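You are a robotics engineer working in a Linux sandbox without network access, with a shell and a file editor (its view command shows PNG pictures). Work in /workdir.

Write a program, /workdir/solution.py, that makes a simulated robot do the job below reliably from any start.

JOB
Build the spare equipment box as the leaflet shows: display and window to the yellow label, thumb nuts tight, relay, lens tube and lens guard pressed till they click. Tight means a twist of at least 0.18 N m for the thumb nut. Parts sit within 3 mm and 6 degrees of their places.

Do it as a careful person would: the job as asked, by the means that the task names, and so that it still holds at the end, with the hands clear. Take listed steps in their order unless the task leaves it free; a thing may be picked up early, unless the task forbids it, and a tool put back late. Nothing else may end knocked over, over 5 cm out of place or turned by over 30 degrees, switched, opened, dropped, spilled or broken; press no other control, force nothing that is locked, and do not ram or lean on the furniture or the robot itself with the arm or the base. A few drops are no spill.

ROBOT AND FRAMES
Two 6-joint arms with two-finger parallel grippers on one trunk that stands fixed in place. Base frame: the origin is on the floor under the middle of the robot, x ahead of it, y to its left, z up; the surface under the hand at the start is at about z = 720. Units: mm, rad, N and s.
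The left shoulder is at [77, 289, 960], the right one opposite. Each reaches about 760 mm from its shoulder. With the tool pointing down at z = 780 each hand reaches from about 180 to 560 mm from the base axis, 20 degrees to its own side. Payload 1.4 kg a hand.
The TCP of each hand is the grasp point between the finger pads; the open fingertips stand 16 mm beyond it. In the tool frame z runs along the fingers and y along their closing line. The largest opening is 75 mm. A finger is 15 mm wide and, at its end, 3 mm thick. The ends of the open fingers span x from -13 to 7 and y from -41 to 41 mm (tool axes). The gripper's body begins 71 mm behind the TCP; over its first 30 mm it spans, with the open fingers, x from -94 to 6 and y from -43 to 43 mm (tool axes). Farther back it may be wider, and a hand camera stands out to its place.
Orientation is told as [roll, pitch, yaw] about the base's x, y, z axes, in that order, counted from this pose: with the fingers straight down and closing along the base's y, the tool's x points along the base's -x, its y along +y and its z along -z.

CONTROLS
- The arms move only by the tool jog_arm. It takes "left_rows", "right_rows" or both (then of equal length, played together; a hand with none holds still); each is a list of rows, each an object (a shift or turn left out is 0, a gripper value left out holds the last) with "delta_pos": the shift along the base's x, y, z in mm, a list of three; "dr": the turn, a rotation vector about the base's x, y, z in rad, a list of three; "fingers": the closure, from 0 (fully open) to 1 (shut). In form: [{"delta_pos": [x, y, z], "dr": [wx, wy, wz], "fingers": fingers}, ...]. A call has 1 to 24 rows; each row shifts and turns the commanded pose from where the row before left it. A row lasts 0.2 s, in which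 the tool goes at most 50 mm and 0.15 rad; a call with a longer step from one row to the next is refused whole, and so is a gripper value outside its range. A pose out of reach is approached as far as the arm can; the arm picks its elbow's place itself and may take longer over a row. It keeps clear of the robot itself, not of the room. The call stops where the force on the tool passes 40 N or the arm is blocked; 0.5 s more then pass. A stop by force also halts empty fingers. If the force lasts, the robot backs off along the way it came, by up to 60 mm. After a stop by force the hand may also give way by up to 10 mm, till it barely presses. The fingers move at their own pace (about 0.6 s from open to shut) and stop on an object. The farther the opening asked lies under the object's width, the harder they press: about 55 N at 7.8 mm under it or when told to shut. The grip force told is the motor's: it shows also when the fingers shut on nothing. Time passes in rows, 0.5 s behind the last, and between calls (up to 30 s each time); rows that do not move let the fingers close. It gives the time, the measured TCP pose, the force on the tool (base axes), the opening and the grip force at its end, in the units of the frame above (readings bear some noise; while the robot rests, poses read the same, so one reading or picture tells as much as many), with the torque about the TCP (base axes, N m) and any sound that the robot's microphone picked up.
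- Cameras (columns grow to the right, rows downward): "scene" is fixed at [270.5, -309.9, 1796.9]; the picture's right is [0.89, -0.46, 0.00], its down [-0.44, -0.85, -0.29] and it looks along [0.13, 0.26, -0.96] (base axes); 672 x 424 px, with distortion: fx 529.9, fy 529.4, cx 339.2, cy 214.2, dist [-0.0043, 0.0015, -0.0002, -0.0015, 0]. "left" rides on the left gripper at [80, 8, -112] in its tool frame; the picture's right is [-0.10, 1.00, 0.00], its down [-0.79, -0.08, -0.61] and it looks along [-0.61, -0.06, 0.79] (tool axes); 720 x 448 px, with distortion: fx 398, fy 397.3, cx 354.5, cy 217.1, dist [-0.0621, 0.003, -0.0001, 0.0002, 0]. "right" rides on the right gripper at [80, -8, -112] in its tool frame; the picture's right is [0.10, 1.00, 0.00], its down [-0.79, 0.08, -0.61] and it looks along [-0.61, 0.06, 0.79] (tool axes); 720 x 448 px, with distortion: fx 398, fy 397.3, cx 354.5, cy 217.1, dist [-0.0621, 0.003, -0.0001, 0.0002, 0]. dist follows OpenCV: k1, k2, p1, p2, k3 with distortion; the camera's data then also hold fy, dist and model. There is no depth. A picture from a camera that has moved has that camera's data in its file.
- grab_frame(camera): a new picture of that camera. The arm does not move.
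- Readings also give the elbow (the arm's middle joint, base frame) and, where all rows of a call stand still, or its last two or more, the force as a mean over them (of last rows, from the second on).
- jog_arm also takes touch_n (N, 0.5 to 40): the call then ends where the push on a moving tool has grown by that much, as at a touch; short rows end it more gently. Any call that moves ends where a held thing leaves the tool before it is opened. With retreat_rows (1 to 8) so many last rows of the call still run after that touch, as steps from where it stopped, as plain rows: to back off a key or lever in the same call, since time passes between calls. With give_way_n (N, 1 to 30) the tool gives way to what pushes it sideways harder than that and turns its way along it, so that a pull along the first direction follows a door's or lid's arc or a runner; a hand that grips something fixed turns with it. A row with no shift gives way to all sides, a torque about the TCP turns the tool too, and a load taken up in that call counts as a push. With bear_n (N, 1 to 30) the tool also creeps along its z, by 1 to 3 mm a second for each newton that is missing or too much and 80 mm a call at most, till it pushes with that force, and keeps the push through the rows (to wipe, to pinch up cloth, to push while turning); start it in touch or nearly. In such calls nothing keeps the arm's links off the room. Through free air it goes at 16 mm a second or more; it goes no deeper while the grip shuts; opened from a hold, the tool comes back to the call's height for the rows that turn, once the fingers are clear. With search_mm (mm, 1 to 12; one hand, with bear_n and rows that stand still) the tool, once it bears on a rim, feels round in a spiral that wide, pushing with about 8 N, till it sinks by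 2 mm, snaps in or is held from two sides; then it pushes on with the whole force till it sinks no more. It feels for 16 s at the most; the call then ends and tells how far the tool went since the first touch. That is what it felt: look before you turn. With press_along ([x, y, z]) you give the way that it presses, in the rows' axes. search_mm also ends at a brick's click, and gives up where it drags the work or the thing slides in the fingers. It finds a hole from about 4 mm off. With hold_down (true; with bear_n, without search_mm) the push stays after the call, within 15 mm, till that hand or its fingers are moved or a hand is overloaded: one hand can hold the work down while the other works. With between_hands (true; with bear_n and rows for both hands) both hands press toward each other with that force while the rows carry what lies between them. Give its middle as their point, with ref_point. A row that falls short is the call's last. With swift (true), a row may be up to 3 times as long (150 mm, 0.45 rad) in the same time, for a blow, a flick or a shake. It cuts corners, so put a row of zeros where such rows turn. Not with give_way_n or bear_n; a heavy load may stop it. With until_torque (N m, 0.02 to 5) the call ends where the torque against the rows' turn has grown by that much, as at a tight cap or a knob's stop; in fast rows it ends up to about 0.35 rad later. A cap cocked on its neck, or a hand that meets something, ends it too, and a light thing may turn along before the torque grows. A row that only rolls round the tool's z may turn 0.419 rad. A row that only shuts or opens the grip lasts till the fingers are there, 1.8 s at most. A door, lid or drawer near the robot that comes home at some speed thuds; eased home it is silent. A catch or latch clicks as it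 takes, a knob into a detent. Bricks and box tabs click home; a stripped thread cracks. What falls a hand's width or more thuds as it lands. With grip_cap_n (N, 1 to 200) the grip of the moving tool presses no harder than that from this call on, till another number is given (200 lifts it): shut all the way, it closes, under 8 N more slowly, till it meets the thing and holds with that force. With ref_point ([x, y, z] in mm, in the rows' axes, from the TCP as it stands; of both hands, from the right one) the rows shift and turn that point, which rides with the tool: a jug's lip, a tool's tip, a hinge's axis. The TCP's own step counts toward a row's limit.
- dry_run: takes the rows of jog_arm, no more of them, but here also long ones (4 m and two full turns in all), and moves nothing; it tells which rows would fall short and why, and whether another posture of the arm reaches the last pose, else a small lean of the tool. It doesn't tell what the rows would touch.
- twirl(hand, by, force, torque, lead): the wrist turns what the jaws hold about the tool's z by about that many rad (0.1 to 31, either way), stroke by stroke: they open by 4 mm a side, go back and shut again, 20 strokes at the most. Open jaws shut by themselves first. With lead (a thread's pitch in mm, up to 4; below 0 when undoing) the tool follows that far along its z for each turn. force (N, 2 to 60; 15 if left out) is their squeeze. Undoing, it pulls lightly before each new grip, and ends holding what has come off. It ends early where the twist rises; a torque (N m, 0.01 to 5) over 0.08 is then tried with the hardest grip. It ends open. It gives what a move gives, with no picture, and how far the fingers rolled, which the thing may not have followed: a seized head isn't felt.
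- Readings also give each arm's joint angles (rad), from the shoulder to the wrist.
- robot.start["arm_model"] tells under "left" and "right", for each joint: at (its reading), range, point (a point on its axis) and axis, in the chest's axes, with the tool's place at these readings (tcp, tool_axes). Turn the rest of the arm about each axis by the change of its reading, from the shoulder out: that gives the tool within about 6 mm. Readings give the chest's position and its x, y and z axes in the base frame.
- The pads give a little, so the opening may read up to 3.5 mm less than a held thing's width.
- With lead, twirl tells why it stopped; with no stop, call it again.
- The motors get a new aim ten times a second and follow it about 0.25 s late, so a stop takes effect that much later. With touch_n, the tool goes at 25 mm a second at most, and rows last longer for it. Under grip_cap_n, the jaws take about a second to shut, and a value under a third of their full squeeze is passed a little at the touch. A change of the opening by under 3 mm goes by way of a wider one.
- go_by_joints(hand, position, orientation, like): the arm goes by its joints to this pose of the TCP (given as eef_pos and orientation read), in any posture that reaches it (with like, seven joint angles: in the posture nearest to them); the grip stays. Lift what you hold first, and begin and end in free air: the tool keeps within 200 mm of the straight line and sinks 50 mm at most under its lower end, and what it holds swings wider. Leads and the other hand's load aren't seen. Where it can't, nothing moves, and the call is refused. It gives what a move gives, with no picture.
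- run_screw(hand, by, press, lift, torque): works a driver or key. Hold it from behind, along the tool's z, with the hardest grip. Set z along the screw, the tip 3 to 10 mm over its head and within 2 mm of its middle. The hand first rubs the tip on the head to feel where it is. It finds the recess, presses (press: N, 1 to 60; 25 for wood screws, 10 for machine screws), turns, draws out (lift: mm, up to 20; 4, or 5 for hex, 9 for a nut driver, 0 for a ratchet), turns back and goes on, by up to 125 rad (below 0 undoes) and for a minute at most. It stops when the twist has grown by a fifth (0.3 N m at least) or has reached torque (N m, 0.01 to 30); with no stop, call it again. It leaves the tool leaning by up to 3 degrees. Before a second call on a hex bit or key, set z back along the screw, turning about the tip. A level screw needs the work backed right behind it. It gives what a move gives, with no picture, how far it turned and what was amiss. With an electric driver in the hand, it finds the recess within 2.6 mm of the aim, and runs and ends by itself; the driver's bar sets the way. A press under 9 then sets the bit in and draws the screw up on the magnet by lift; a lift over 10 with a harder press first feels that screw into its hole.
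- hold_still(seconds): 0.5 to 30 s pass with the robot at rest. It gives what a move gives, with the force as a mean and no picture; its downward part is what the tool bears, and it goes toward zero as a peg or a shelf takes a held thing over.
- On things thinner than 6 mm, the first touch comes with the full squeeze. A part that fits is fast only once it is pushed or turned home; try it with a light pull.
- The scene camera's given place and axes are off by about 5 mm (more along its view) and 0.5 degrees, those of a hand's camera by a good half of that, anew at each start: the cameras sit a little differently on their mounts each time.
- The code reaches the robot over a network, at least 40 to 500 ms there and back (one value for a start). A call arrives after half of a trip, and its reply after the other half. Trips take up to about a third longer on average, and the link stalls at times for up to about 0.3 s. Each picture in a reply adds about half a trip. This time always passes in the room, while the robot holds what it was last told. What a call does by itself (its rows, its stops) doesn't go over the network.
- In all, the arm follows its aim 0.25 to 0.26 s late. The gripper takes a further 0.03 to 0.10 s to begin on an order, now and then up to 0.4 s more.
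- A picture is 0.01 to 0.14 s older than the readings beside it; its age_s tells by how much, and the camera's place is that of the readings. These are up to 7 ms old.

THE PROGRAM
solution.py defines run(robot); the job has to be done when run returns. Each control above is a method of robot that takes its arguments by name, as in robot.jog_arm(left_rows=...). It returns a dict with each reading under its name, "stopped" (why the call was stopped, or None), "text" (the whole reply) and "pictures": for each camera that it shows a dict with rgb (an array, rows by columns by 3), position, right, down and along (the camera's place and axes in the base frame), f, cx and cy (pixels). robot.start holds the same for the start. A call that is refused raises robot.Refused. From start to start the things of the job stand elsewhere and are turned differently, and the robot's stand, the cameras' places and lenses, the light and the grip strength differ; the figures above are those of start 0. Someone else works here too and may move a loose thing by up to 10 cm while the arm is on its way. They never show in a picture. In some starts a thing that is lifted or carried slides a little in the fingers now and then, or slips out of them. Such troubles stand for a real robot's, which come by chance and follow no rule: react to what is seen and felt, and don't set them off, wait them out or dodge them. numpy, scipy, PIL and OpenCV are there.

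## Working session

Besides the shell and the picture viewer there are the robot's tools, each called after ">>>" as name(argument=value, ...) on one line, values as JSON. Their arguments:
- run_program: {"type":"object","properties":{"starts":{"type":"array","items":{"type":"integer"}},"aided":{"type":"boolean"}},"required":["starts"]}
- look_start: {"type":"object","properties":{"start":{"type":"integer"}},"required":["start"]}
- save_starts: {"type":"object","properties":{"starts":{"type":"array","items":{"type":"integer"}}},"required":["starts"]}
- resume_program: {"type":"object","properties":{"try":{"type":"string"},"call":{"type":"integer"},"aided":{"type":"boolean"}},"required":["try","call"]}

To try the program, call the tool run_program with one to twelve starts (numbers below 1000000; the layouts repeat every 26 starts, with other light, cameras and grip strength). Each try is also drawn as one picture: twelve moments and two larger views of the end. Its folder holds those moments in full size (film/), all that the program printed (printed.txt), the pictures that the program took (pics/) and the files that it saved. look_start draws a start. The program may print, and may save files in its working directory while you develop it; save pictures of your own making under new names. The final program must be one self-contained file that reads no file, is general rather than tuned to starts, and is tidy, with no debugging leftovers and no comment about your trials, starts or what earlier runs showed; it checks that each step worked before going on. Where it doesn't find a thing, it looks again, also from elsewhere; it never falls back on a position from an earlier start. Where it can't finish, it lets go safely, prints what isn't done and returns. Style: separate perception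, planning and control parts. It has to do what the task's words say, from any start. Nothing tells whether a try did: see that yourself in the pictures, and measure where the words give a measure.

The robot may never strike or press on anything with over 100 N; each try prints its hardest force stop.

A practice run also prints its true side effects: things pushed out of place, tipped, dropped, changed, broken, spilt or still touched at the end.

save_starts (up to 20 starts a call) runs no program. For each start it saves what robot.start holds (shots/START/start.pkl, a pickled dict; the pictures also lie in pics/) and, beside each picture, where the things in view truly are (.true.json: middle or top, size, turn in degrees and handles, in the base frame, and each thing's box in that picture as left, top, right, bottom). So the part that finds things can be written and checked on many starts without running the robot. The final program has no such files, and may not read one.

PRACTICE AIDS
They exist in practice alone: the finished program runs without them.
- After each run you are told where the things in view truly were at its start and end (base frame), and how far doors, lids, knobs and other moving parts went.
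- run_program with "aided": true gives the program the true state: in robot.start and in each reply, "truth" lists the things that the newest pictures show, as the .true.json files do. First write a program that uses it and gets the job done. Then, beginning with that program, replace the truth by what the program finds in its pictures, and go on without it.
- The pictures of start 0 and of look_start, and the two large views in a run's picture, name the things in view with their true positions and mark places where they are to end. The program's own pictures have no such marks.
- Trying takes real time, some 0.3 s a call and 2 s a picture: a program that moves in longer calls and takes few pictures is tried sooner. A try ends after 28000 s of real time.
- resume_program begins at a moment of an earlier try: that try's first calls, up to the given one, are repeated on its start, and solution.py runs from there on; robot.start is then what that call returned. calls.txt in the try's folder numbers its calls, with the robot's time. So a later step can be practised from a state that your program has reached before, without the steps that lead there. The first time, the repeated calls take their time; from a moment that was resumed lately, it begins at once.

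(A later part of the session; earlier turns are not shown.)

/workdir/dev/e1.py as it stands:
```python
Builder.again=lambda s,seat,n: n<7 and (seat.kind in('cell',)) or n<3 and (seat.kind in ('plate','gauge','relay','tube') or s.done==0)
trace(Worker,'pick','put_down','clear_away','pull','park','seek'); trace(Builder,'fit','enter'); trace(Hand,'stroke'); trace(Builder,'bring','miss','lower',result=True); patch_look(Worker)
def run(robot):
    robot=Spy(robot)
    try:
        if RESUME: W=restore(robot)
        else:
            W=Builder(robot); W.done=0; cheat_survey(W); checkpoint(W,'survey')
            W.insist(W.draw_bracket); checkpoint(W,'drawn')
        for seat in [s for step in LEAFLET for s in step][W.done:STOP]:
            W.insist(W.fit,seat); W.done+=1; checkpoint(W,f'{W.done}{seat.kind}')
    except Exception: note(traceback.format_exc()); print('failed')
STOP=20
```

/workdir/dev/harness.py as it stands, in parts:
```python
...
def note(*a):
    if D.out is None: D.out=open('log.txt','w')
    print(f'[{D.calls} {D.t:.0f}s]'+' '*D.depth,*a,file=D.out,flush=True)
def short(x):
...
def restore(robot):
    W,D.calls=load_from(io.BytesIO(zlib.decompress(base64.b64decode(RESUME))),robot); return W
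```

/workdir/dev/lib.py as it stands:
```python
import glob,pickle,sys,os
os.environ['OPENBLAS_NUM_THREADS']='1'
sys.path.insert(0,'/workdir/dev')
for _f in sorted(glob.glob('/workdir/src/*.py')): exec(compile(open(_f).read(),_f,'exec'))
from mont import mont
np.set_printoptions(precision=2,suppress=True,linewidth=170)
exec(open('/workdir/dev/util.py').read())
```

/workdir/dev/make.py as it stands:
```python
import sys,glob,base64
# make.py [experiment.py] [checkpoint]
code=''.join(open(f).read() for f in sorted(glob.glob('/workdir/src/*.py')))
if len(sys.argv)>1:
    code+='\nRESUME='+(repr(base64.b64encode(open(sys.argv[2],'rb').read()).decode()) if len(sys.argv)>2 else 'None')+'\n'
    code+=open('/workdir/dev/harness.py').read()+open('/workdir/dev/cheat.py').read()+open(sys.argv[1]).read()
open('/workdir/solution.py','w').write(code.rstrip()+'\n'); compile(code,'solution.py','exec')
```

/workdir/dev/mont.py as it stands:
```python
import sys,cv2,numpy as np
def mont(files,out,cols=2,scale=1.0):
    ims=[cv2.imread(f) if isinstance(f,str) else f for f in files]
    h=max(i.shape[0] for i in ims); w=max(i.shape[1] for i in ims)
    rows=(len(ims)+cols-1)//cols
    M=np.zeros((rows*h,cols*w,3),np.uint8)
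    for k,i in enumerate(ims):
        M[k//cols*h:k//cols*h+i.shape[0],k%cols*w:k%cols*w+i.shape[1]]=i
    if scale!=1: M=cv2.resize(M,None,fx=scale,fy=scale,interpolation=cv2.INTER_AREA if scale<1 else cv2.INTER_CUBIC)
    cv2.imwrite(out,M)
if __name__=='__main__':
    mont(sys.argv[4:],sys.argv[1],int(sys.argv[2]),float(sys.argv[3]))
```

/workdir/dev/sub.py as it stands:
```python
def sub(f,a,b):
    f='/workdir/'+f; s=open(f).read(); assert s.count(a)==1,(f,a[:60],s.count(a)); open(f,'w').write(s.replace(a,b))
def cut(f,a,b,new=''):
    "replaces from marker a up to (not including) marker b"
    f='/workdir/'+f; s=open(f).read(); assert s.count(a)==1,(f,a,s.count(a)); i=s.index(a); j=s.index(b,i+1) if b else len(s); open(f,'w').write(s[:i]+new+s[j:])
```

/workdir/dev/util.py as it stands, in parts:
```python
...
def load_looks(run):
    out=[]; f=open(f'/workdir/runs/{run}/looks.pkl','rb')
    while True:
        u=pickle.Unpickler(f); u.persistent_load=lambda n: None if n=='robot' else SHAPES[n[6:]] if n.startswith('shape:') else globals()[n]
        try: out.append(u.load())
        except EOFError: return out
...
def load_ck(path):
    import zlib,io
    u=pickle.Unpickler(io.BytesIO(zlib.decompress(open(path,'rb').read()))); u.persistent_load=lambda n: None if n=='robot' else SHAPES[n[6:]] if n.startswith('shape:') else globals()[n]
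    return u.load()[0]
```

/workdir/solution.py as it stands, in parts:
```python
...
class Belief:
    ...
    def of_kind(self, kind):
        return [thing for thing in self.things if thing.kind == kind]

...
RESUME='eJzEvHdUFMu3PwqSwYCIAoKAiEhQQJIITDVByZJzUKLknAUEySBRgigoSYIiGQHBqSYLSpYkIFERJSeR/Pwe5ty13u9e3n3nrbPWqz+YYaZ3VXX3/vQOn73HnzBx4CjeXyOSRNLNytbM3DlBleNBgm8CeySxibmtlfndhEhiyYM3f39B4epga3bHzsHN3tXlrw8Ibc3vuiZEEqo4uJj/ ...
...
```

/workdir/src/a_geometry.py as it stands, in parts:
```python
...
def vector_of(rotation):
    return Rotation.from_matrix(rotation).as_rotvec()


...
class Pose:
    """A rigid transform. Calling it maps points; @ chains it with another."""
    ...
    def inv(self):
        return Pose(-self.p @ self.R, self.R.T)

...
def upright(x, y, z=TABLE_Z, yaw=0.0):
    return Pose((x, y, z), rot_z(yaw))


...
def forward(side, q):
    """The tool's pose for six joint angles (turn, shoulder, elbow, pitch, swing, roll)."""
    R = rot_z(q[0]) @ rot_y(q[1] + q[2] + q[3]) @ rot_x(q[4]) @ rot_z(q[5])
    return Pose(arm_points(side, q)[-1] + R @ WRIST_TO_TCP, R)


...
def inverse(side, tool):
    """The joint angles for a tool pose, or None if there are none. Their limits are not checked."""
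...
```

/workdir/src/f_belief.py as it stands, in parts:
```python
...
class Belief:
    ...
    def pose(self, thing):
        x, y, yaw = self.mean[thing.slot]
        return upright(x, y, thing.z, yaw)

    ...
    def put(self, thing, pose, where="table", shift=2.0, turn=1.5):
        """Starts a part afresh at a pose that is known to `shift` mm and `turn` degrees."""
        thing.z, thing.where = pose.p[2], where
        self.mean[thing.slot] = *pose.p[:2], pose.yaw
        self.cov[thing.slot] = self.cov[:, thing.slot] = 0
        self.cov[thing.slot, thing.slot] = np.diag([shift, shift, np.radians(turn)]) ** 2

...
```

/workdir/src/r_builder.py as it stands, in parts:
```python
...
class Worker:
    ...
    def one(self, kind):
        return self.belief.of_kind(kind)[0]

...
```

```bash
cd /workdir && python - <<'E'
exec(open('/workdir/dev/sub.py').read())
sub('dev/e1.py',"        if RESUME: W=restore(robot)\n","""        if RESUME:
            W=restore(robot); B=W.belief
            for k,p in dict(relay=upright(282.3,-181.4,yaw=0.21),tube=upright(436,290.7),guard=upright(440.2,187.7)).items():
                if W.one(k).where=='lost': B.put(W.one(k),p); note('added',k)
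            note([short(t) for t in B.things if t.where=='lost'])
""")
E
python dev/make.py dev/e1.py runs/021_start28/ck/0333_6gauge.z; python - <<'E'
exec(open('/workdir/dev/lib.py').read())
W=load_ck('/workdir/runs/021_start28/ck/0333_6gauge.z')
for t in W.belief.things: print(t.kind,t.where,W.belief.pose(t).p)
E
```

```text
bracket table [310.57   2.1  720.  ]
damper built [318.22 -68.84 740.  ]
damper built [242.07  19.58 740.  ]
damper built [378.34 -15.83 740.  ]
damper built [303.75  72.48 740.  ]
plate built [310.3   3.  755. ]
gauge built [329.46  19.76 759.4 ]
relay lost [  0.   0. 720.]
cell table [537.33 113.41 720.  ]
drier table [397.96 150.13 720.  ]
tube lost [  0.   0. 720.]
sleeve table [445.7  238.03 720.  ]
sleeve table [483.53 117.3  720.  ]
sleeve table [ 445.19 -274.22  720.  ]
sleeve table [646.51 136.42 720.  ]
hood table [ 572.1  -214.63  720.  ]
nut table [ 398.1  -223.46  720.  ]
nut table [ 435.34 -158.82  720.  ]
nut lost [  0.   0. 720.]
nut lost [  0.   0. 720.]
guard lost [  0.   0. 720.]
```

```bash
cd /workdir && python - <<'E'
exec(open('/workdir/dev/sub.py').read())
sub('dev/e1.py',"            note([short(t) for t in B.things if t.where=='lost'])\n","""            for t,p in zip([t for t in B.of_kind('nut') if t.where=='lost'],(upright(363,-134),upright(523,-412))): B.put(t,p)
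""")
E
python dev/make.py dev/e1.py runs/021_start28/ck/0333_6gauge.z; tail -22 solution.py
```

```text
        for k in order:
            P=Ps[k]; B.note_joints(P.camera,P.joints); B.observe(P)
    for side in SIDES: W.table_colours[side]=table_colour([P for P in Ps if P.camera==side])
    W.clutter=stub_clutter()
    note('survey',len(T),[np.degrees(B.errors(s)[0]) for s in SIDES],[B.errors(s)[1,:3] for s in SIDES])
Builder.again=lambda s,seat,n: n<7 and (seat.kind in('cell',)) or n<3 and (seat.kind in ('plate','gauge','relay','tube') or s.done==0)
trace(Worker,'pick','put_down','clear_away','pull','park','seek'); trace(Builder,'fit','enter'); trace(Hand,'stroke'); trace(Builder,'bring','miss','lower',result=True); patch_look(Worker)
def run(robot):
    robot=Spy(robot)
    try:
        if RESUME:
            W=restore(robot); B=W.belief
            for k,p in dict(relay=upright(282.3,-181.4,yaw=0.21),tube=upright(436,290.7),guard=upright(440.2,187.7)).items():
                if W.one(k).where=='lost': B.put(W.one(k),p); note('added',k)
            for t,p in zip([t for t in B.of_kind('nut') if t.where=='lost'],(upright(363,-134),upright(523,-412))): B.put(t,p)
        else:
            W=Builder(robot); W.done=0; cheat_survey(W); checkpoint(W,'survey')
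            W.insist(W.draw_bracket); checkpoint(W,'drawn')
        for seat in [s for step in LEAFLET for s in step][W.done:STOP]:
            W.insist(W.fit,seat); W.done+=1; checkpoint(W,f'{W.done}{seat.kind}')
    except Exception: note(traceback.format_exc()); print('failed')
STOP=20
```

>>> resume_program(try="021_start28", call=333, aided=true)

```text
start 28: the program ran to its end; ended at 787 s after 39 calls; force stops 0; side effects: eb relay is still touched; picture: runs/022_start28/film.png
truly, at the start (base frame, mm): stud bracket middle [597.0, -18.0, 771.0], turned -145.0 degrees; damper middle [323.0, 281.0, 727.0], turned 72.0 degrees; spacer sleeve middle [446.0, 238.0, 743.0], turned -166.0 degrees; damper middle [332.0, 14.0, 727.0], turned 136.0 degrees; spacer sleeve middle [483.0, 117.0, 743.0], turned -41.0 degrees; damper middle [372.0, 285.0, 727.0], turned 72.0 degrees; spacer sleeve middle [452.0, 4.0, 743.0], turned -157.0 degrees; damper middle [326.0, -100.0, 727.0], turned 75.0 degrees; spacer sleeve middle [646.0, 136.0, 743.0], turned 175.0 degrees; carrier plate middle [596.0, 250.0, 727.0], turned -94.0 degrees; spare gauge middle [596.0, -362.0, 741.0], turned -98.0 degrees; backup cell middle [537.0, 113.0, 737.0], turned 34.0 degrees; drier cartridge middle [404.0, 46.0, 737.0], turned 73.0 degrees; hood middle [572.0, -215.0, 755.0], turned -174.0 degrees; thumb nut middle [410.0, -9.0, 727.0], turned 175.0 degrees; thumb nut middle [435.0, -159.0, 727.0], turned -21.0 degrees
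truly, at the end (base frame, mm): stud bracket middle [310.0, 2.0, 771.0], turned 131.0 degrees; damper middle [318.0, -68.0, 747.0], turned 48.0 degrees; spacer sleeve middle [446.0, 238.0, 743.0], turned -166.0 degrees; spacer sleeve middle [483.0, 117.0, 743.0], turned -41.0 degrees; damper middle [379.0, -15.0, 747.0], turned -2.0 degrees; spacer sleeve middle [445.0, -274.0, 743.0], turned 118.0 degrees; damper middle [303.0, 73.0, 747.0], turned 124.0 degrees; spacer sleeve middle [646.0, 136.0, 743.0], turned 175.0 degrees; carrier plate middle [309.0, 2.0, 762.0], turned 131.0 degrees; spare gauge middle [329.0, 19.0, 781.0], turned 131.0 degrees; backup cell middle [537.0, 113.0, 737.0], turned 34.0 degrees; drier cartridge middle [398.0, 150.0, 737.0], turned 85.0 degrees; hood middle [572.0, -215.0, 755.0], turned -174.0 degrees; thumb nut middle [397.0, -223.0, 727.0], turned 172.0 degrees; thumb nut middle [435.0, -159.0, 727.0], turned -21.0 degrees; thumb nut middle [363.0, -134.0, 727.0], turned 87.0 degrees
failed
```

```bash
cd /workdir && grep -v " look " runs/022_start28/log.txt | grep -v "miss right\|miss left" | cut -c1-200 | head -90
```

```text
[333 0s] added relay
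[333 0s] added tube
[333 0s] added guard
[333 0s] fit Seat(relay (-31.0, 29.3, 4.4))
[333 0s]  bring Seat(relay (-31.0, 29.3, 4.4))
[333 0s]   -> M(relay#7 G(right w18 t0 h12 o38 c0.0 at[ 283. -181.  750.] ) -> P([308.5 -39.6 759.4] y131) h131)
[333 0s]  pick relay#7 G(right w18 t0 h12 o38 c0.0 at[ 283. -181.  750.] )
[334 687s]     ~ jog_a r 24 [ -39.2 -210.   -36.5]  at [283.3, -169.4, 806.8] F [-1.2, 1.0, 1.5] op 38.6  
[336 689s]     ~ jog_a r 3 [ -0.1  -0.4 -29.6]  at [281.0, -170.1, 778.0] F [-1.3, -0.9, 1.3] op 38.6  
[338 692s]     ~ jog_a r 2 [ -0.5   0.6 -20.2]  at [281.2, -169.7, 758.3] F [-1.1, -0.6, 1.1] op 38.6  
[340 694s]     ~ jog_a r 2 [0. 0. 0.]  at [281.1, -169.9, 758.4] F [-0.5, -1.2, 0.9] op 16.6  
[342 696s]     ~ jog_a r 3 [ 0.8  0.6 24.4]  at [282.1, -169.7, 781.4] F [-0.1, -0.4, -2.1] op 16.6  
[343 702s]    ~ jog_a r 24 [ 20.1  89.8 113.2]  at [300.2, -79.3, 893.8] F [1.7, 2.2, -0.8] op 16.6  
[344 706s]    ~ jog_a r 13 [ -5.3  60.3 -59.7]  at [296.6, -19.8, 835.4] F [2.1, 0.9, -0.1] op 16.6  
[345 706s]  enter right Seat(relay (-31.0, 29.3, 4.4))
[345 706s]   stroke P([296.  -18.8 812.8] y11) 0
[346 710s]      ~ jog_a r 9 [  0.3   1.2 -18.8]  at [296.9, -18.9, 817.5] F [-2.1, -1.6, 0.2] op 16.6  
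[347 710s]   stroke P([297.4 -19.9 812.7] y11) 12 0.00
[348 714s]      ~ jog_a r 12 [  1.4  -1.  -12.1]  at [297.7, -19.4, 804.7] F [-1.1, -0.5, 8.0] op 16.6  
[349 714s]    -> [ 0.8  0.8  4.6 -0.4]
[349 714s]   stroke P([297.4 -19.9 812.7] y11) 12 1.80
[350 721s]      ~ jog_a r 24 [-1.9 -0.6  7.5]  at [296.6, -20.6, 811.8] F [2.3, 3.4, -2.2] op 16.6  
[351 725s]      ~ jog_a r 18 [ 1.9  0.6 -7.5]  at [298.3, -19.3, 806.7] F [-1.2, -0.5, 4.6] op 16.6  
[352 725s]    -> [ 2.  -0.6  9.3 -0.5]
[352 725s]   stroke P([296.7 -19.7 812.7] y11) 12 0.00
[353 729s]      ~ jog_a r 12 [-0.7  0.2  0. ]  at [297.5, -18.8, 807.0] F [-1.7, -1.8, 4.5] op 16.6  
[354 729s]    -> [ 1.4 -0.3  9.7 -0.2]
[354 729s]   stroke P([296.2 -19.6 812.7] y11) 12 1.80
[355 736s]      ~ jog_a r 24 [-2.4 -0.5  7.5]  at [295.8, -21.1, 812.9] F [2.0, 4.4, -0.9] op 16.6  
[356 740s]      ~ jog_a r 18 [ 1.9  0.6 -7.5]  at [298.4, -18.9, 808.0] F [0.0, 0.3, 3.9] op 16.6  
[357 740s]    -> [ 2.  -0.4 10.6 -0.3]
[357 740s]   stroke P([295.6 -19.4 812.7] y11) 12 0.00
[358 745s]      ~ jog_a r 12 [-0.7  0.1  0. ]  at [297.6, -18.9, 807.4] F [0.6, 0.8, 5.2] op 16.6  
[359 745s]    -> [ 1.6 -0.1 10.3 -0.2]
[359 745s]   stroke P([295.1 -19.4 812.7] y11) 12 1.80
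[360 752s]      ~ jog_a r 24 [-2.5 -0.6  7.5]  at [294.3, -21.5, 813.5] F [1.3, 1.8, -1.0] op 16.6  
[361 756s]      ~ jog_a r 18 [ 1.9  0.6 -7.5]  at [298.0, -19.6, 808.4] F [-1.3, -0.9, 2.2] op 16.6  
[362 756s]    -> [ 1.6 -0.2 11.   0.2]
[362 756s]   stroke P([294.5 -19.3 812.7] y11) 12 0.00
[363 760s]      ~ jog_a r 12 [-0.5  0.1  0. ]  at [297.5, -19.2, 808.9] F [-0.5, 0.4, 2.5] op 16.6  
[364 760s]    -> [ 1.9 -0.  11.6 -0.2]
[364 760s]   stroke P([293.9 -19.3 812.7] y11) 12 1.80
[365 767s]      ~ jog_a r 24 [-2.6 -0.7  7.5]  at [294.2, -20.6, 813.8] F [1.3, 2.4, -1.3] op 16.6  
[366 771s]      ~ jog_a r 18 [ 1.9  0.7 -7.5]  at [295.0, -21.3, 809.6] F [-2.7, -2.1, 7.2] op 16.6  
[367 771s]    -> [-1.2 -1.9 12.7  0.2]
[367 771s]   stroke P([294.3 -18.7 812.7] y11) 12 0.00
[368 775s]      ~ jog_a r 12 [0.4 0.7 0. ]  at [297.0, -18.9, 809.3] F [0.1, -1.3, 1.7] op 16.6  
[369 775s]    -> [ 1.5 -0.1 12.1 -0.1]
[369 775s]   stroke P([293.8 -18.7 812.7] y11) 12 1.80
[370 782s]      ~ jog_a r 24 [-2.5 -0.6  7.5]  at [294.2, -19.4, 814.8] F [1.0, 2.3, -0.6] op 16.6  
[371 787s]      ~ jog_a r 18 [ 1.9  0.7 -7.5]  at [297.7, -18.7, 809.4] F [-1.3, -1.6, 1.7] op 16.6  
[372 787s]    -> [ 2.1 -0.1 12.2 -0. ]
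[372 787s]   TROUBLE the relay did not go in
[372 787s]  TROUBLE the relay did not go in
[372 787s] Traceback (most recent call last):
  File "solution.py", line 2088, in run
    W.insist(W.fit,seat); W.done+=1; checkpoint(W,f'{W.done}{seat.kind}')
    ~~~~~~~~^^^^^^^^^^^^
  File "solution.py", line 1920, in insist
    return step(*arguments)
  File "solution.py", line 2000, in g
    r=f(self,*a,**k)
  File "solution.py", line 1931, in fit
    self.enter(hand, seat)
    ~~~~~~~~~~^^^^^^^^^^^^
  File "solution.py", line 2000, in g
    r=f(self,*a,**k)
  File "solution.py", line 1900, in enter
    raise Trouble(f"the {seat.kind} did not go in")
<run_path>.Trouble: the relay did not go in
```

```bash
cd /workdir && grep "held" runs/022_start28/log.txt | cut -c1-140 | head -30; python -c "
import cv2,numpy as np
ims=[cv2.resize(cv2.imread(f'runs/022_start28/ov/{n:04d}.jpg')[0:260,190:550],None,fx=2,fy=2,interpolation=cv2.INTER_CUBIC) for n in (345,349,352,369)]
cv2.imwrite('/tmp/a.png',np.vstack([np.hstack(ims[:2]),np.hstack(ims[2:])]))"
```

```text
(no output)
```

View /tmp/a.png

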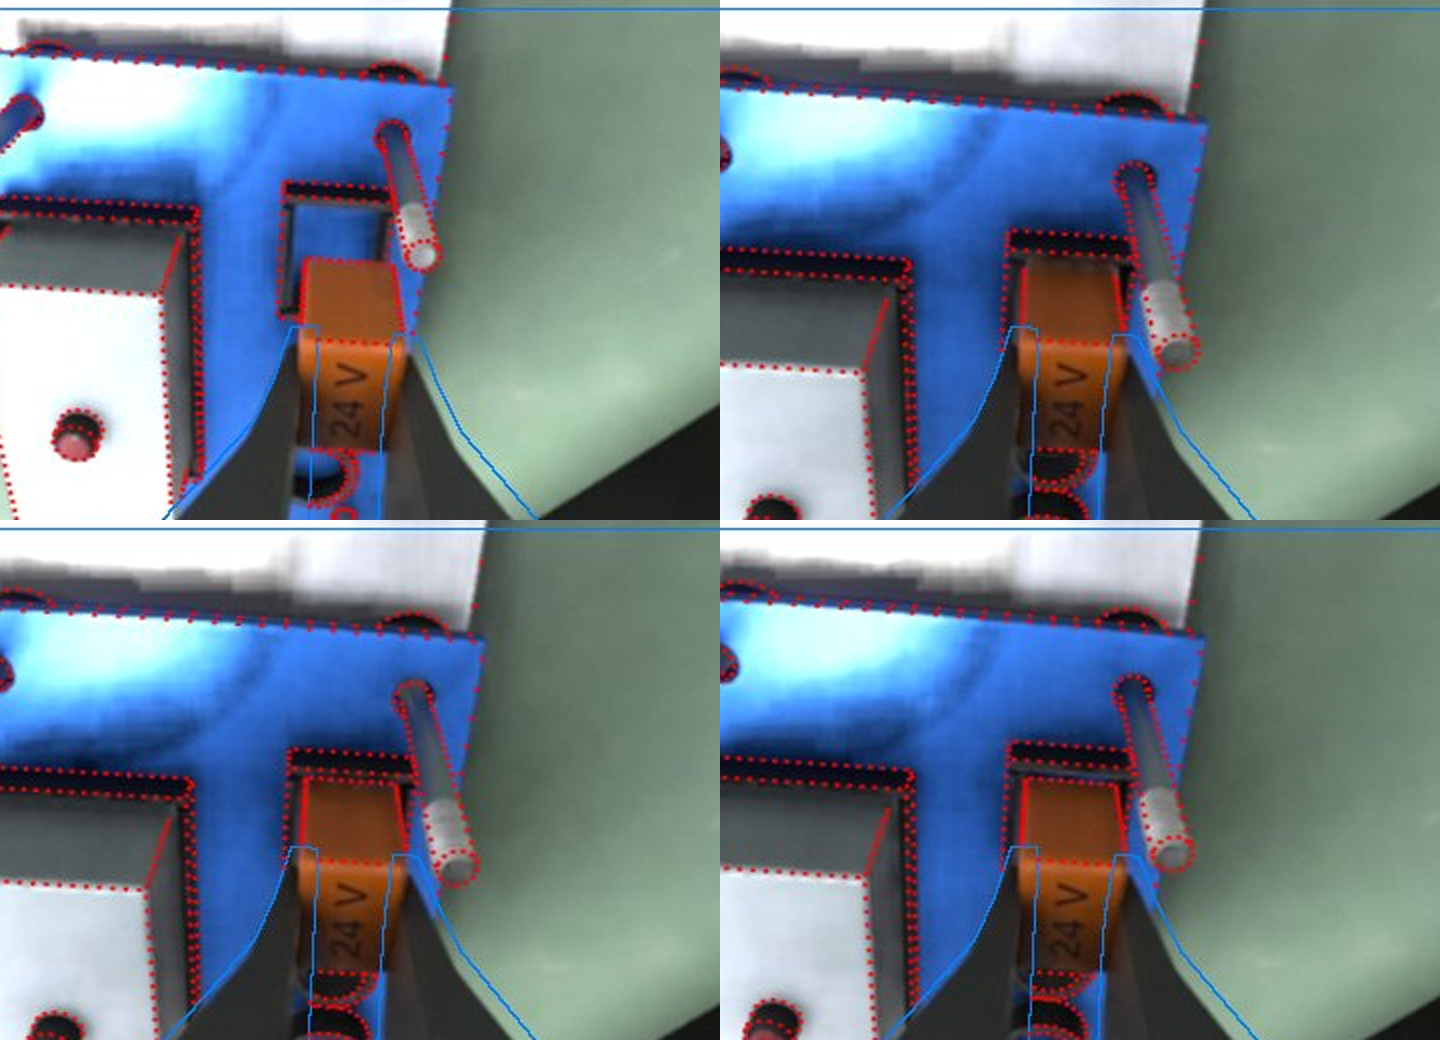

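```bash
cd /workdir && ls runs/022_start28 runs/022_start28/film; tail -5 runs/022_start28/calls.txt | cut -c1-600; grep " look " runs/022_start28/log.txt | cut -c1-200 | tail -12
```

```text
runs/022_start28:
calls.txt
film
film.png
log.txt
looks.pkl
ov
pics
printed.txt
solution.py

runs/022_start28/film:
00_292s.png
01_329s.png
02_348s.png
03_387s.png
04_437s.png
05_488s.png
06_515s.png
07_573s.png
08_636s.png
09_706s.png
10_745s.png
11_787s.png
368 775.3 s jog_arm
369 775.7 s grab_frame
370 782.0 s jog_arm
371 786.6 s jog_arm
372 787.0 s grab_frame
[345 706s]    look plate#5:0.63/285[0.9 0. ] gauge#6:0.75/138[ 0.1 -0.2] damper#1:0.81/8[-0.1  0.2] damper#3:0.60/7[ 1.  -0.9] | low:  tool [306.7 -39.6 828.5]
[347 710s]     look plate#5:0.62/308[0.9 0. ] damper#1:0.72/10[-0.1  0.2] gauge#6:0.70/135[ 0.  -0.2] bracket#0:0.58/157[0.3 0.1] | low:  tool [305.7 -38.  810.4]
[349 714s]     look plate#5:0.65/318[0.9 1. ] damper#1:0.56/11[-0.1  0.2] gauge#6:0.69/130[-0.   0.8] bracket#0:0.52/138[0.3 0.1] | low:  tool [307.  -38.2 798.2]
[352 725s]     look plate#5:0.63/316[-0.2  1. ] damper#1:0.73/11[-0.1  0.3] gauge#6:0.66/128[-0.   0.8] bracket#0:0.60/138[0.3 0.1] | low:  tool [307.2 -38.4 800. ]
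[354 729s]     look plate#5:0.64/316[-0.2  0.9] damper#1:0.73/11[-0.1  0.3] gauge#6:0.63/129[-1.   0.8] bracket#0:0.57/141[0.2 0.1] | low:  tool [306.5 -38.2 800.3]
[357 740s]     look plate#5:0.65/315[-0.2  0.9] damper#1:0.61/10[-0.1  0.3] gauge#6:0.66/128[0.  0.8] bracket#0:0.58/141[0.2 0.1] | low:  tool [307.2 -38.4 801.1]
[359 745s]     look plate#5:0.66/313[-0.2  0.9] damper#1:0.63/10[-0.1  0.3] gauge#6:0.67/130[0.  0.9] bracket#0:0.60/142[0.2 0.2] | low:  tool [306.8 -38.2 800.7]
[362 756s]     look plate#5:0.65/314[0.8 0.9] damper#1:0.61/10[-0.1  0.3] gauge#6:0.71/130[0.  0.9] bracket#0:0.59/145[0.2 0.2] | low:  tool [307.  -38.4 801.4]
[364 760s]     look plate#5:0.67/312[0.8 0.9] damper#1:0.53/10[-0.1 -0.6] gauge#6:0.71/130[0.  0.8] bracket#0:0.59/142[0.2 0.2] | low:  tool [306.7 -38.  801.9]
[367 771s]     look plate#5:0.66/297[0.8 0.9] damper#1:0.45/10[-0.1 -0.6] gauge#6:0.72/134[0.  0.8] bracket#0:0.59/154[0.2 0.2] | low:  tool [303.9 -39.9 803.2]
[369 775s]     look plate#5:0.65/316[0.7 0.9] damper#1:0.52/10[-0.1 -0.6] gauge#6:0.70/130[0.  0.8] bracket#0:0.58/144[0.2 0.2] | low:  tool [306.5 -37.9 802.5]
[372 787s]     look plate#5:0.67/317[0.7 0.9] damper#1:0.76/10[-0.1 -0.6] gauge#6:0.74/129[0.  0.8] bracket#0:0.59/144[0.2 0.2] | low:  tool [307.1 -38.  802.6]
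```

View /workdir/runs/022_start28/film.png

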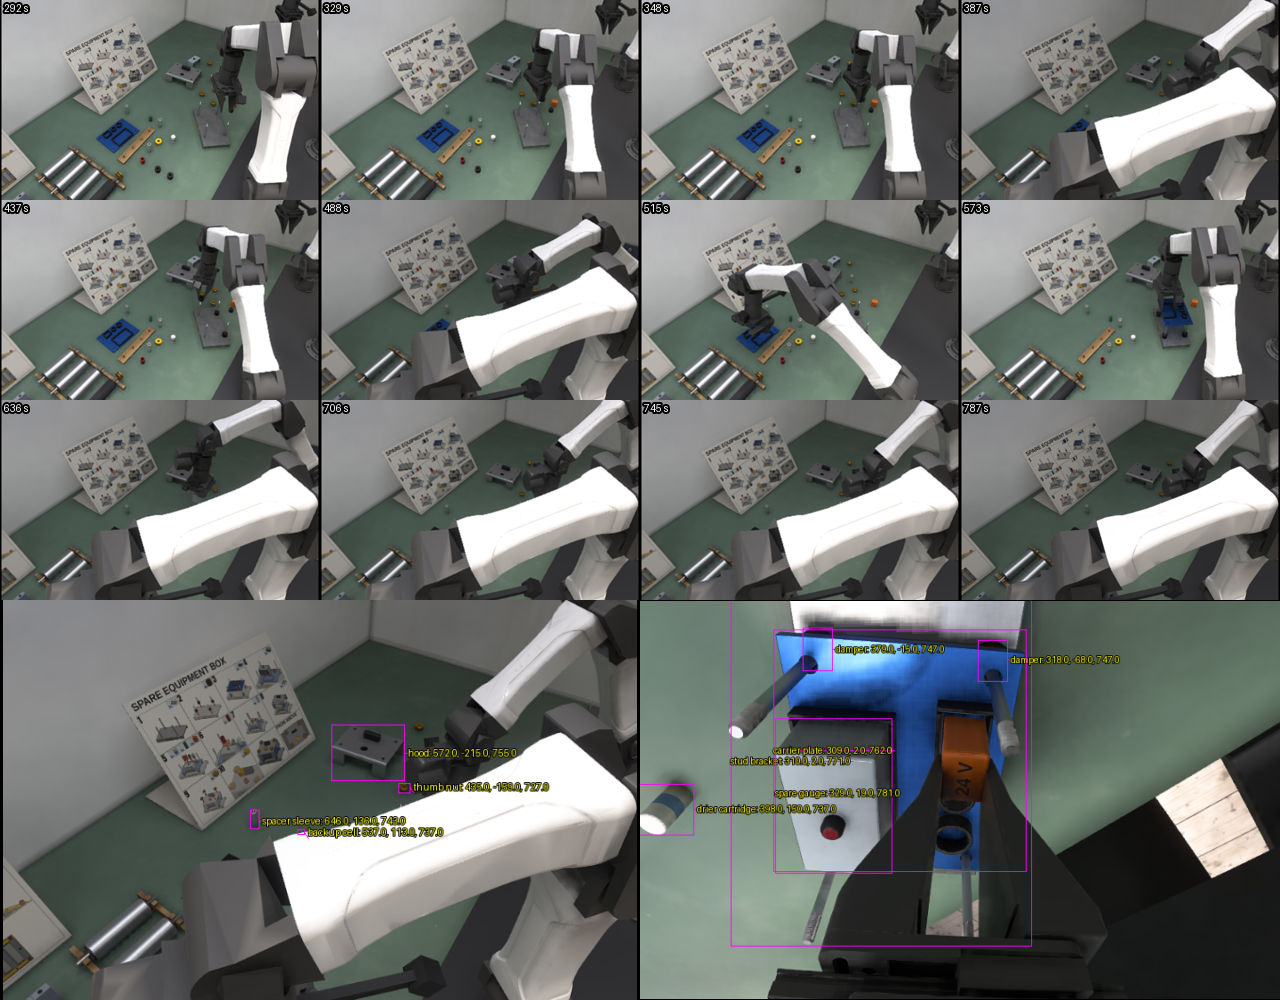

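```bash
cd /workdir && cat > dev/t16.py <<'E'
exec(open('/workdir/dev/lib.py').read())
L=load_looks('022_start28')
goals={347:(296,-18.8,812.8),349:(297.4,-19.9,800.7),352:(297.4,-19.9,800.7),354:(296.7,-19.7,800.7),357:(296.2,-19.6,800.7),359:(295.6,-19.4,800.7),362:(295.1,-19.4,800.7),364:(294.5,-19.3,800.7),367:(293.9,-19.3,800.7),369:(294.3,-18.7,800.7),372:(293.8,-18.7,800.7)}
R0=None
for l in L:
    if l['call'] in goals:
        rd=forward('right',l['joints']); R0=rd.R if R0 is None else R0
        q=inverse('right',Pose(goals[l['call']],R0))
        hp=l['pose']@l['held'][1]
        print(l['call'],np.degrees(l['joints']),np.degrees(l['joints']-q),'toolrot',np.degrees(vector_of(rd.R@R0.T)),'load',(l['tool'].inv()@hp).p, np.degrees(hp.R[:2,2]))
E
python dev/t16.py; cat src/a_geometry.py | sed -n 95,187p
```

```text
347 [ 55.81  27.5  108.69  38.5   -1.48 -75.17] [-0.17 -0.44 -0.6   1.04 -0.02 -0.17] toolrot [0. 0. 0.] load [ 1.77 -1.22 34.15] [0.2  0.23]
349 [ 55.58  28.99 109.72  35.98  -1.59 -74.89] [-0.12 -0.43 -0.52  0.94 -0.1   0.4 ] toolrot [ 0.07  0.12 -0.5 ] load [ 1.76 -1.22 34.17] [0.16 0.07]
352 [ 55.58  28.82 109.61  36.1   -1.48 -74.89] [-0.12 -0.6  -0.63  1.06  0.01  0.4 ] toolrot [ 0.15 -0.07 -0.51] load [ 3.32 -1.14 31.23] [ 0.28 -0.07]
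354 [ 55.92  28.82 109.61  36.21  -1.31 -75.  ] [ 0.12 -0.56 -0.7   1.2   0.17  0.18] toolrot [-0.04 -0.16 -0.07] load [ 3.21 -1.13 31.14] [ 0.25 -0.03]
357 [ 55.69  28.59 109.61  36.33  -1.31 -75.11] [-0.19 -0.75 -0.76  1.34  0.17 -0.01] toolrot [ 0.05 -0.23 -0.19] load [ 3.03 -1.13 31.07] [ 0.45 -0.33]
359 [ 55.92  28.59 109.61  36.21  -1.31 -75.  ] [-0.05 -0.72 -0.81  1.25  0.16  0.01] toolrot [ 0.15 -0.29 -0.07] load [ 2.98 -1.11 31.05] [ 0.52 -0.4 ]
362 [ 55.52  28.42 109.72  36.5   -1.82 -75.57] [-0.52 -0.84 -0.78  1.57 -0.37 -0.63] toolrot [0.23 0.21 0.14] load [ 3.07 -1.15 30.99] [ 0.98 -0.65]
364 [ 55.92  28.19 110.01  35.98  -1.02 -74.83] [-0.21 -1.03 -0.56  1.08  0.43  0.02] toolrot [ 0.18 -0.64 -0.27] load [ 3.22 -1.16 30.96] [ 0.04 -0.36]
367 [ 55.92  28.02 110.01  36.9   -1.48 -75.17] [-0.29 -1.14 -0.66  2.04 -0.04 -0.4 ] toolrot [-0.19  0.13  0.11] load [ 3.2  -1.39 31.06] [0.79 0.19]
369 [ 55.92  28.3  109.61  36.61  -1.42 -75.11] [-0.29 -0.98 -0.85  1.67  0.02 -0.34] toolrot [ 0.11 -0.14  0.05] load [ 3.24 -1.15 31.03] [ 0.49 -0.06]
372 [ 55.92  28.42 109.49  36.61  -1.31 -75.17] [-0.35 -0.82 -1.05  1.71  0.13 -0.47] toolrot [ 0.05 -0.24  0.1 ] load [ 3.25 -1.13 30.98] [ 0.49 -0.02]
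        return float(np.arccos(np.clip(self.R[2, 2], -1, 1)))


def upright(x, y, z=TABLE_Z, yaw=0.0):
    return Pose((x, y, z), rot_z(yaw))


def tool_axes(heading, tilt=0.0):
    """Tool axes with the fingers leaning by tilt towards heading and closing level."""
    return rot_z(heading) @ rot_y(-tilt) @ TOOL_DOWN


# ======================================================================================
# Geometry: the arms
# ======================================================================================

SIDES = ("left", "right")
SIGN = {"left": -1.0, "right": 1.0}
ARM_BASE = {"left": np.array([60.0, 300.0, 960.0]), "right": np.array([60.0, -300.0, 960.0])}
SHOULDER, UPPER_ARM, WRIST = 20.0, 264.0, 74.0
FOREARM = np.array([-60.0, 0.0, 245.0])
STRAIGHT_ELBOW = np.arctan2(-FOREARM[0], FOREARM[2])
EASY_ELBOW = STRAIGHT_ELBOW + 0.38
WRIST_TO_TCP = np.array([44.0, 0.0, 166.3])


def arm_points(side, q):
    """The first axis, shoulder, elbow, pitch joint and wrist for six joint angles."""
    links = np.array([(0, 0, 0), (SHOULDER, 0, 0), UPPER_ARM * rot_y(q[1])[:, 2], rot_y(q[1] + q[2]) @ FOREARM,
                      WRIST * rot_y(q[1] + q[2] + q[3])[:, 2]])
    return ARM_BASE[side] + np.cumsum(links, 0) @ rot_z(q[0]).T


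def forward(side, q):
    """The tool's pose for six joint angles (turn, shoulder, elbow, pitch, swing, roll)."""
    R = rot_z(q[0]) @ rot_y(q[1] + q[2] + q[3]) @ rot_x(q[4]) @ rot_z(q[5])
    return Pose(arm_points(side, q)[-1] + R @ WRIST_TO_TCP, R)


def within_limits(q):
    return q[1] < 2.0 and STRAIGHT_ELBOW + 0.14 < q[2] < 2.85 and bool((np.abs(q[3:]) < (1.44, 1.4, 2.0)).all())


def inverse(side, tool):
    """The joint angles for a tool pose, or None if there are none. Their limits are not checked."""
    wrist = tool.p - tool.R @ WRIST_TO_TCP - ARM_BASE[side]
    turn = np.arctan2(wrist[1], wrist[0])
    M = rot_z(-turn) @ tool.R
    swing = -np.arcsin(np.clip(M[1, 2], -1, 1))
    pitch = np.arctan2(M[0, 2], M[2, 2]) % (2 * np.pi)
    roll = np.arctan2(M[1, 0], M[1, 1])
    out = np.hypot(wrist[0], wrist[1]) - SHOULDER - WRIST * np.sin(pitch)
    up = wrist[2] - WRIST * np.cos(pitch)
    span, forearm = np.hypot(out, up), norm(FOREARM)
    if not 50 < span < UPPER_ARM + forearm:
        return None
    bend = np.arccos((span ** 2 - UPPER_ARM ** 2 - forearm ** 2) / (2 * UPPER_ARM * forearm))
    shoulder = np.arctan2(out, up) - np.arctan2(forearm * np.sin(bend), UPPER_ARM + forearm * np.cos(bend))
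    elbow = bend + STRAIGHT_ELBOW
    return np.array([turn, shoulder, elbow, pitch - shoulder - elbow, swing, roll])


def joint_twists(side, q, centre):
    """The tool's twist about centre for each joint's turn: an array 6 x 6, one column a joint."""
    turn, pitch = rot_z(q[0]), rot_z(q[0]) @ rot_y(q[1] + q[2] + q[3])
    points = arm_points(side, q)
    axes = np.array([UP, turn[:, 1], turn[:, 1], turn[:, 1], pitch[:, 0], pitch @ rot_x(q[4])[:, 2]])
    return np.vstack([np.cross(axes, centre - points[[0, 1, 2, 3, 4, 4]]).T, axes.T])


def polar_of(side, point):
    """The direction and the level distance of a point from the arm's first axis."""
    x, y = point[:2] - ARM_BASE[side][:2]
    return float(np.arctan2(y, x)), float(np.hypot(x, y))


def polar_tool(side, bearing, radius, z, tilt=0.0, roll=0.0):
    """A tool pose told from the arm's first axis. Bearing and roll count towards the other arm."""
    bearing, roll = SIGN[side] * bearing, SIGN[side] * roll
    place = ARM_BASE[side][:2] + radius * np.array([np.cos(bearing), np.sin(bearing)])
    return Pose((*place, z), tool_axes(bearing + roll, tilt))


def joints_of(side, reply):
    j, s = reply[side + "_joint angles"], SIGN[side]
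    return np.array([s * j[0], j[1], j[3], j[4], s * (j[5] - np.pi / 2), s * j[6]])


def tool_of(side, reply):
    R = Rotation.from_euler("xyz", reply[side + "_orientation"]).as_matrix() @ TOOL_DOWN
    return Pose(reply[side + "_eef_pos"], R)
```

```bash
cd /workdir && cat > dev/t17.py <<'E'
exec(open('/workdir/dev/lib.py').read())
import re
W=load_ck('runs/019_start28/ck/0154_drawn.z')
cmd={s[0]:h.command.p.copy() for s,h in W.hands.items()}
print({s:h.read.p-h.command.p for s,h in W.hands.items()})
out=[]
for run in ('021_start28','022_start28'):
  for l in open(f'runs/{run}/log.txt'):
    m=re.search(r'\[(\d+) .*~ jog_a (\w) (\d+) \[(.*?)\](.*)at \[(.*?)\] F \[(.*?)\]',l)
    if m:
        s=m[2]; d=np.array(m[4].split(),float); cmd[s]+=d; at=np.array(eval(m[6])); F=np.array(eval(m[7]))
        if s==sys.argv[1]: out.append(f'{m[1]} n{m[3]:2s} d{d.round()} lag{(at-cmd[s]).round(1)} Fz{F[2]}')
for a,b in itertools.zip_longest(out[:(len(out)+1)//2],out[(len(out)+1)//2:],fillvalue=''): print(f'{a:70s}{b}')
E
python dev/t17.py r; python dev/t17.py l
```

```text
{'left': array([-2.07, -0.04,  3.38]), 'right': array([ 1.4 , -0.46, -1.26])}
188 n20 d[ 131.  337. -194.] lag[-1.6 -0.2  2. ] Fz1.3                315 n15 d[-54.  52. -45.] lag[1.3 2.7 2. ] Fz0.5
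190 n3  d[ -1.   0. -30.] lag[-0.   1.1  0. ] Fz1.1                   317 n9  d[ -4.  -4. -18.] lag[0.4 1.5 1.8] Fz-0.6
192 n2  d[ -0.   1. -15.] lag[0.1 1.3 1.9] Fz1.5                      319 n12 d[  1.  -1. -12.] lag[1.3 0.  3.9] Fz7.5
194 n2  d[0. 0. 0.] lag[-0.1  0.8  1.1] Fz-0.1                        321 n24 d[-2. -1.  8.] lag[ 2.5  2.  -0.1] Fz-2.1
196 n2  d[-0.  1. 21.] lag[0.1 0.7 0.9] Fz-2.0                        322 n18 d[ 2.  1. -8.] lag[1.4 0.2 4.6] Fz4.8
197 n19 d[-108.  215.  106.] lag[ 1.7 -0.6  3. ] Fz0.1                324 n12 d[0. 0. 0.] lag[1.5 0.5 3.9] Fz8.0
199 n9  d[ -0.   0. -18.] lag[ 0.3 -0.5  1.6] Fz0.7                   326 n24 d[-2. -1.  8.] lag[2.2 1.3 0.9] Fz-2.2
201 n12 d[  1.  -0. -12.] lag[0.6 0.6 2. ] Fz0.4                      327 n18 d[ 2.  1. -8.] lag[1.2 0.5 4.4] Fz3.4
203 n13 d[  0.   1. -67.] lag[-0.9  0.1  2.8] Fz1.1                   329 n4  d[ 0.  0. -5.] lag[1.  0.1 7.8] Fz9.8
204 n5  d[  0.   0. -10.] lag[-0.3  0.3  2.7] Fz5.3                   331 n2  d[0. 0. 0.] lag[0.7 0.3 5.1] Fz1.2
206 n2  d[0. 0. 0.] lag[-0.4  0.2  2.6] Fz2.7                         332 n4  d[ 0. -0. 41.] lag[ 0.7 -0.1  2.5] Fz-2.0
207 n9  d[-0. -1. 96.] lag[-0.2 -0.9  0.1] Fz-1.5                     334 n24 d[ -39. -210.  -36.] lag[2.7 1.5 3.1] Fz1.5
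209 n24 d[  24. -531.  120.] lag[0.8 0.6 1. ] Fz0.5                   336 n3  d[ -0.  -0. -30.] lag[0.5 1.2 3.9] Fz1.3
210 n5  d[-46. -24.   3.] lag[1.2 0.  0.9] Fz2.0                      338 n2  d[ -0.   1. -20.] lag[1.2 1.  4.4] Fz1.1
234 n20 d[  68.  386. -193.] lag[1.9 1.9 1.4] Fz2.9                   340 n2  d[0. 0. 0.] lag[1.1 0.8 4.5] Fz0.9
236 n3  d[ -0.   1. -30.] lag[0.9 1.6 1. ] Fz2.0                      342 n3  d[ 1.  1. 24.] lag[1.3 0.4 3.1] Fz-2.1
238 n2  d[ -0.   0. -15.] lag[1.9 0.4 1.7] Fz0.8                      343 n24 d[ 20.  90. 113.] lag[-0.7  1.   2.3] Fz-0.8
240 n2  d[0. 0. 0.] lag[ 1.1 -0.2  1.2] Fz0.9                         344 n13 d[ -5.  60. -60.] lag[1.  0.2 3.6] Fz-0.1
242 n2  d[ 1. -0. 21.] lag[2.1 0.9 0.2] Fz-3.0                        346 n9  d[  0.   1. -19.] lag[ 1.  -0.1  4.5] Fz0.2
243 n18 d[ 17. 219. 106.] lag[2.5 1.  0.6] Fz-1.1                     348 n12 d[  1.  -1. -12.] lag[0.4 0.4 3.8] Fz8.0
245 n9  d[ -1.   2. -19.] lag[2.3 0.9 1.7] Fz-0.2                     350 n24 d[-2. -1.  8.] lag[ 1.2 -0.2  3.4] Fz-2.2
247 n12 d[  2.  -1. -12.] lag[1.3 1.3 2.4] Fz0.7                      351 n18 d[ 2.  1. -8.] lag[1.  0.5 5.8] Fz4.6
249 n13 d[  0.   1. -67.] lag[0.1 0.7 2.2] Fz1.0                      353 n12 d[-1.  0.  0.] lag[0.9 0.8 6.1] Fz4.5
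250 n5  d[  0.   0. -10.] lag[0.7 0.7 3.2] Fz2.5                      355 n24 d[-2. -0.  8.] lag[ 1.6 -1.   4.5] Fz-0.9
252 n2  d[0. 0. 0.] lag[0.8 0.8 3. ] Fz1.3                            356 n18 d[ 2.  1. -8.] lag[2.3 0.6 7.1] Fz3.9
253 n9  d[ 0. -0. 97.] lag[ 0.2 -0.9 -0.3] Fz-1.7                     358 n12 d[-1.  0.  0.] lag[2.2 0.5 6.5] Fz5.2
255 n24 d[   9. -563.  122.] lag[-0.3 -1.7 -1.6] Fz2.1                360 n24 d[-2. -1.  8.] lag[ 1.4 -1.5  5.1] Fz-1.0
256 n8  d[-96. -44.  -1.] lag[ 0.5 -0.2 -0.1] Fz0.6                   361 n18 d[ 2.  1. -8.] lag[ 3.2 -0.2  7.5] Fz2.2
304 n18 d[ 380.  147. -161.] lag[-0.1  0.2  0.2] Fz0.1                363 n12 d[-0.  0.  0.] lag[3.2 0.1 8. ] Fz2.5
306 n3  d[ 14.  -1. -29.] lag[1.2 0.3 1.9] Fz-0.6                     365 n24 d[-3. -1.  8.] lag[ 2.5 -0.6  5.4] Fz-1.3
308 n3  d[  4.  -0. -28.] lag[0.3 0.6 0.4] Fz0.2                      366 n18 d[ 2.  1. -8.] lag[ 1.4 -2.   8.7] Fz7.2
310 n2  d[0. 0. 0.] lag[1.6 0.2 1.6] Fz-0.5                           368 n12 d[0. 1. 0.] lag[ 3.  -0.3  8.4] Fz1.7
312 n2  d[ 1.  0. 22.] lag[-0.5  1.8 -1.4] Fz-2.8                     370 n24 d[-2. -1.  8.] lag[ 2.7 -0.2  6.4] Fz-0.6
313 n24 d[-84. 162.  94.] lag[-1.3  0.6  0. ] Fz-2.3                  371 n18 d[ 2.  1. -8.] lag[ 4.3 -0.2  8.5] Fz1.7
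314 n24 d[-146.  199.   -1.] lag[ 1.5  1.  -1.7] Fz-2.6               
{'left': array([-2.07, -0.04,  3.38]), 'right': array([ 1.4 , -0.46, -1.26])}
155 n11 d[  62.  216. -121.] lag[ 0.5 -0.8  3.6] Fz1.9                232 n24 d[-135.  476.  127.] lag[ 1.5 -0.6  1.4] Fz1.1
157 n3  d[  0.   1. -30.] lag[ 0.  -0.6  1.2] Fz1.4                   233 n3  d[-15.   6.   1.] lag[0.8 0.3 3.6] Fz0.9
159 n2  d[ -0.   0. -15.] lag[ 0.7 -0.8  1.3] Fz1.2                   257 n19 d[ 332. -227. -198.] lag[-1.1 -0.4  2.9] Fz1.6
161 n2  d[0. 0. 0.] lag[ 0.6 -0.7  1.5] Fz-0.1                        259 n6  d[ 12.  -1. -30.] lag[-0.7  0.4  3.4] Fz0.4
163 n2  d[ 1. -1. 21.] lag[0.  0.7 0.6] Fz-2.1                        261 n4  d[  3.  -0. -12.] lag[-1.5  0.9  3.8] Fz0.6
164 n21 d[  -5. -333.  107.] lag[ 1.  -0.3  1.4] Fz-1.0               263 n2  d[0. 0. 0.] lag[0.5 1.3 3.6] Fz0.9
166 n9  d[  0.  -0. -19.] lag[0.  0.1 2.1] Fz1.4                      265 n5  d[ 0.  1. 24.] lag[-3.4  0.5  1.2] Fz-2.2
168 n12 d[  0.  -0. -12.] lag[-1.4  0.4  7.5] Fz11.0                  266 n24 d[-224.   34.   49.] lag[-1.  -0.1  2. ] Fz-1.9
170 n24 d[0. 2. 8.] lag[ 0.9 -2.4  1.6] Fz1.9                         267 n6  d[-18.   4. -51.] lag[-0.8  1.3  1.6] Fz1.0
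171 n18 d[ 0. -2. -8.] lag[0.9 0.8 2.6] Fz1.7                         269 n2  d[ -5.   0. -16.] lag[-1.3  1.9  1.9] Fz-0.1
173 n12 d[0. 0. 0.] lag[-0.4 -0.2  2.2] Fz0.7                         270 n2  d[ 0. -0. -4.] lag[0.  2.5 2. ] Fz-1.0
175 n24 d[-0.  2.  8.] lag[0.7 0.8 1.7] Fz0.6                         271 n2  d[0. 0. 0.] lag[0.  2.4 1.8] Fz-0.8
176 n18 d[ 0. -2. -8.] lag[-0.5 -0.8  7.9] Fz8.5                      272 n3  d[-0.  2. 25.] lag[-0.5  0.8  0.7] Fz-1.2
178 n12 d[0. 0. 0.] lag[-0.2 -0.7  4.1] Fz0.5                         274 n4  d[ 0.  0. 17.] lag[-1.2  1.4  4.4] Fz1.3
180 n13 d[ -0.  -1. -68.] lag[0.4 0.3 3.6] Fz1.2                      276 n3  d[ -1.  -1. -30.] lag[-0.9  1.8  3.4] Fz2.7
181 n5  d[ -0.  -0. -10.] lag[0.8 0.1 4.1] Fz1.7                      278 n2  d[  0.  -0. -12.] lag[-0.6  1.5  4. ] Fz0.7
183 n2  d[0. 0. 0.] lag[ 1.2 -0.1  3.8] Fz1.6                         280 n2  d[0. 0. 0.] lag[-0.7  1.3  4. ] Fz1.9
184 n9  d[ 2.  0. 98.] lag[-0.2  0.5  0.1] Fz-1.0                     282 n3  d[-1.  1. 24.] lag[0.6 1.2 2.3] Fz-4.1
186 n24 d[-85. 533. 126.] lag[1.4 1.9 2.8] Fz0.9                      283 n19 d[  -0. -262.  105.] lag[2.7 0.6 0.5] Fz-2.6
187 n2  d[-8.  3.  0.] lag[0.7 1.8 3.2] Fz0.7                         285 n9  d[  0.  -1. -18.] lag[0.7 2.  2.3] Fz-2.2
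211 n16 d[ 144. -198. -198.] lag[0.4 1.5 4. ] Fz1.6                   287 n12 d[ -0.  -1. -12.] lag[ 0.5 -0.4  2. ] Fz-3.1
213 n3  d[ -0.   1. -30.] lag[-0.9  1.3  3.6] Fz0.8                   289 n24 d[-0.  2.  8.] lag[0.3 0.3 1. ] Fz-1.4
215 n2  d[ -0.  -0. -16.] lag[-0.7  0.7  3.5] Fz0.8                   290 n18 d[ 0. -2. -8.] lag[1.3 1.4 2.1] Fz-1.5
217 n2  d[0. 0. 0.] lag[-0.9  0.6  3.1] Fz1.4                         292 n12 d[0. 0. 0.] lag[0.9 0.3 3.3] Fz-0.5
219 n3  d[-1.  0. 23.] lag[-0.8  1.1  1.4] Fz-1.9                     294 n24 d[-0.  2.  8.] lag[0.7 0.3 2.8] Fz-2.3
220 n21 d[   6. -286.  103.] lag[ 0.2 -1.   3.7] Fz-0.9               295 n18 d[ 0. -2. -8.] lag[1.6 1.1 4.8] Fz-2.2
222 n9  d[  0.  -1. -19.] lag[1.3 0.1 3.4] Fz0.2                      297 n10 d[ -0.  -0. -52.] lag[0.7 1.4 4. ] Fz-4.0
224 n12 d[  1.   0. -12.] lag[-0.5  1.2  3.6] Fz0.2                   298 n5  d[ -0.  -0. -10.] lag[0.8 2.2 5.2] Fz-0.5
226 n13 d[  0.  -1. -67.] lag[0.5 0.7 2.4] Fz0.3                      300 n2  d[0. 0. 0.] lag[-0.3  2.7  4.2] Fz-1.0
227 n5  d[  0.  -0. -10.] lag[0. 2. 4.] Fz1.6                         301 n8  d[-0.  3. 83.] lag[-0.1  0.8  3.7] Fz-0.9
229 n2  d[0. 0. 0.] lag[-0.1  2.   3.2] Fz0.7                         303 n23 d[-98. 448. 121.] lag[-0.8  0.9  4. ] Fz-0.8
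230 n9  d[-0.  3. 97.] lag[-1.3  2.8  3.1] Fz-0.9                     
```

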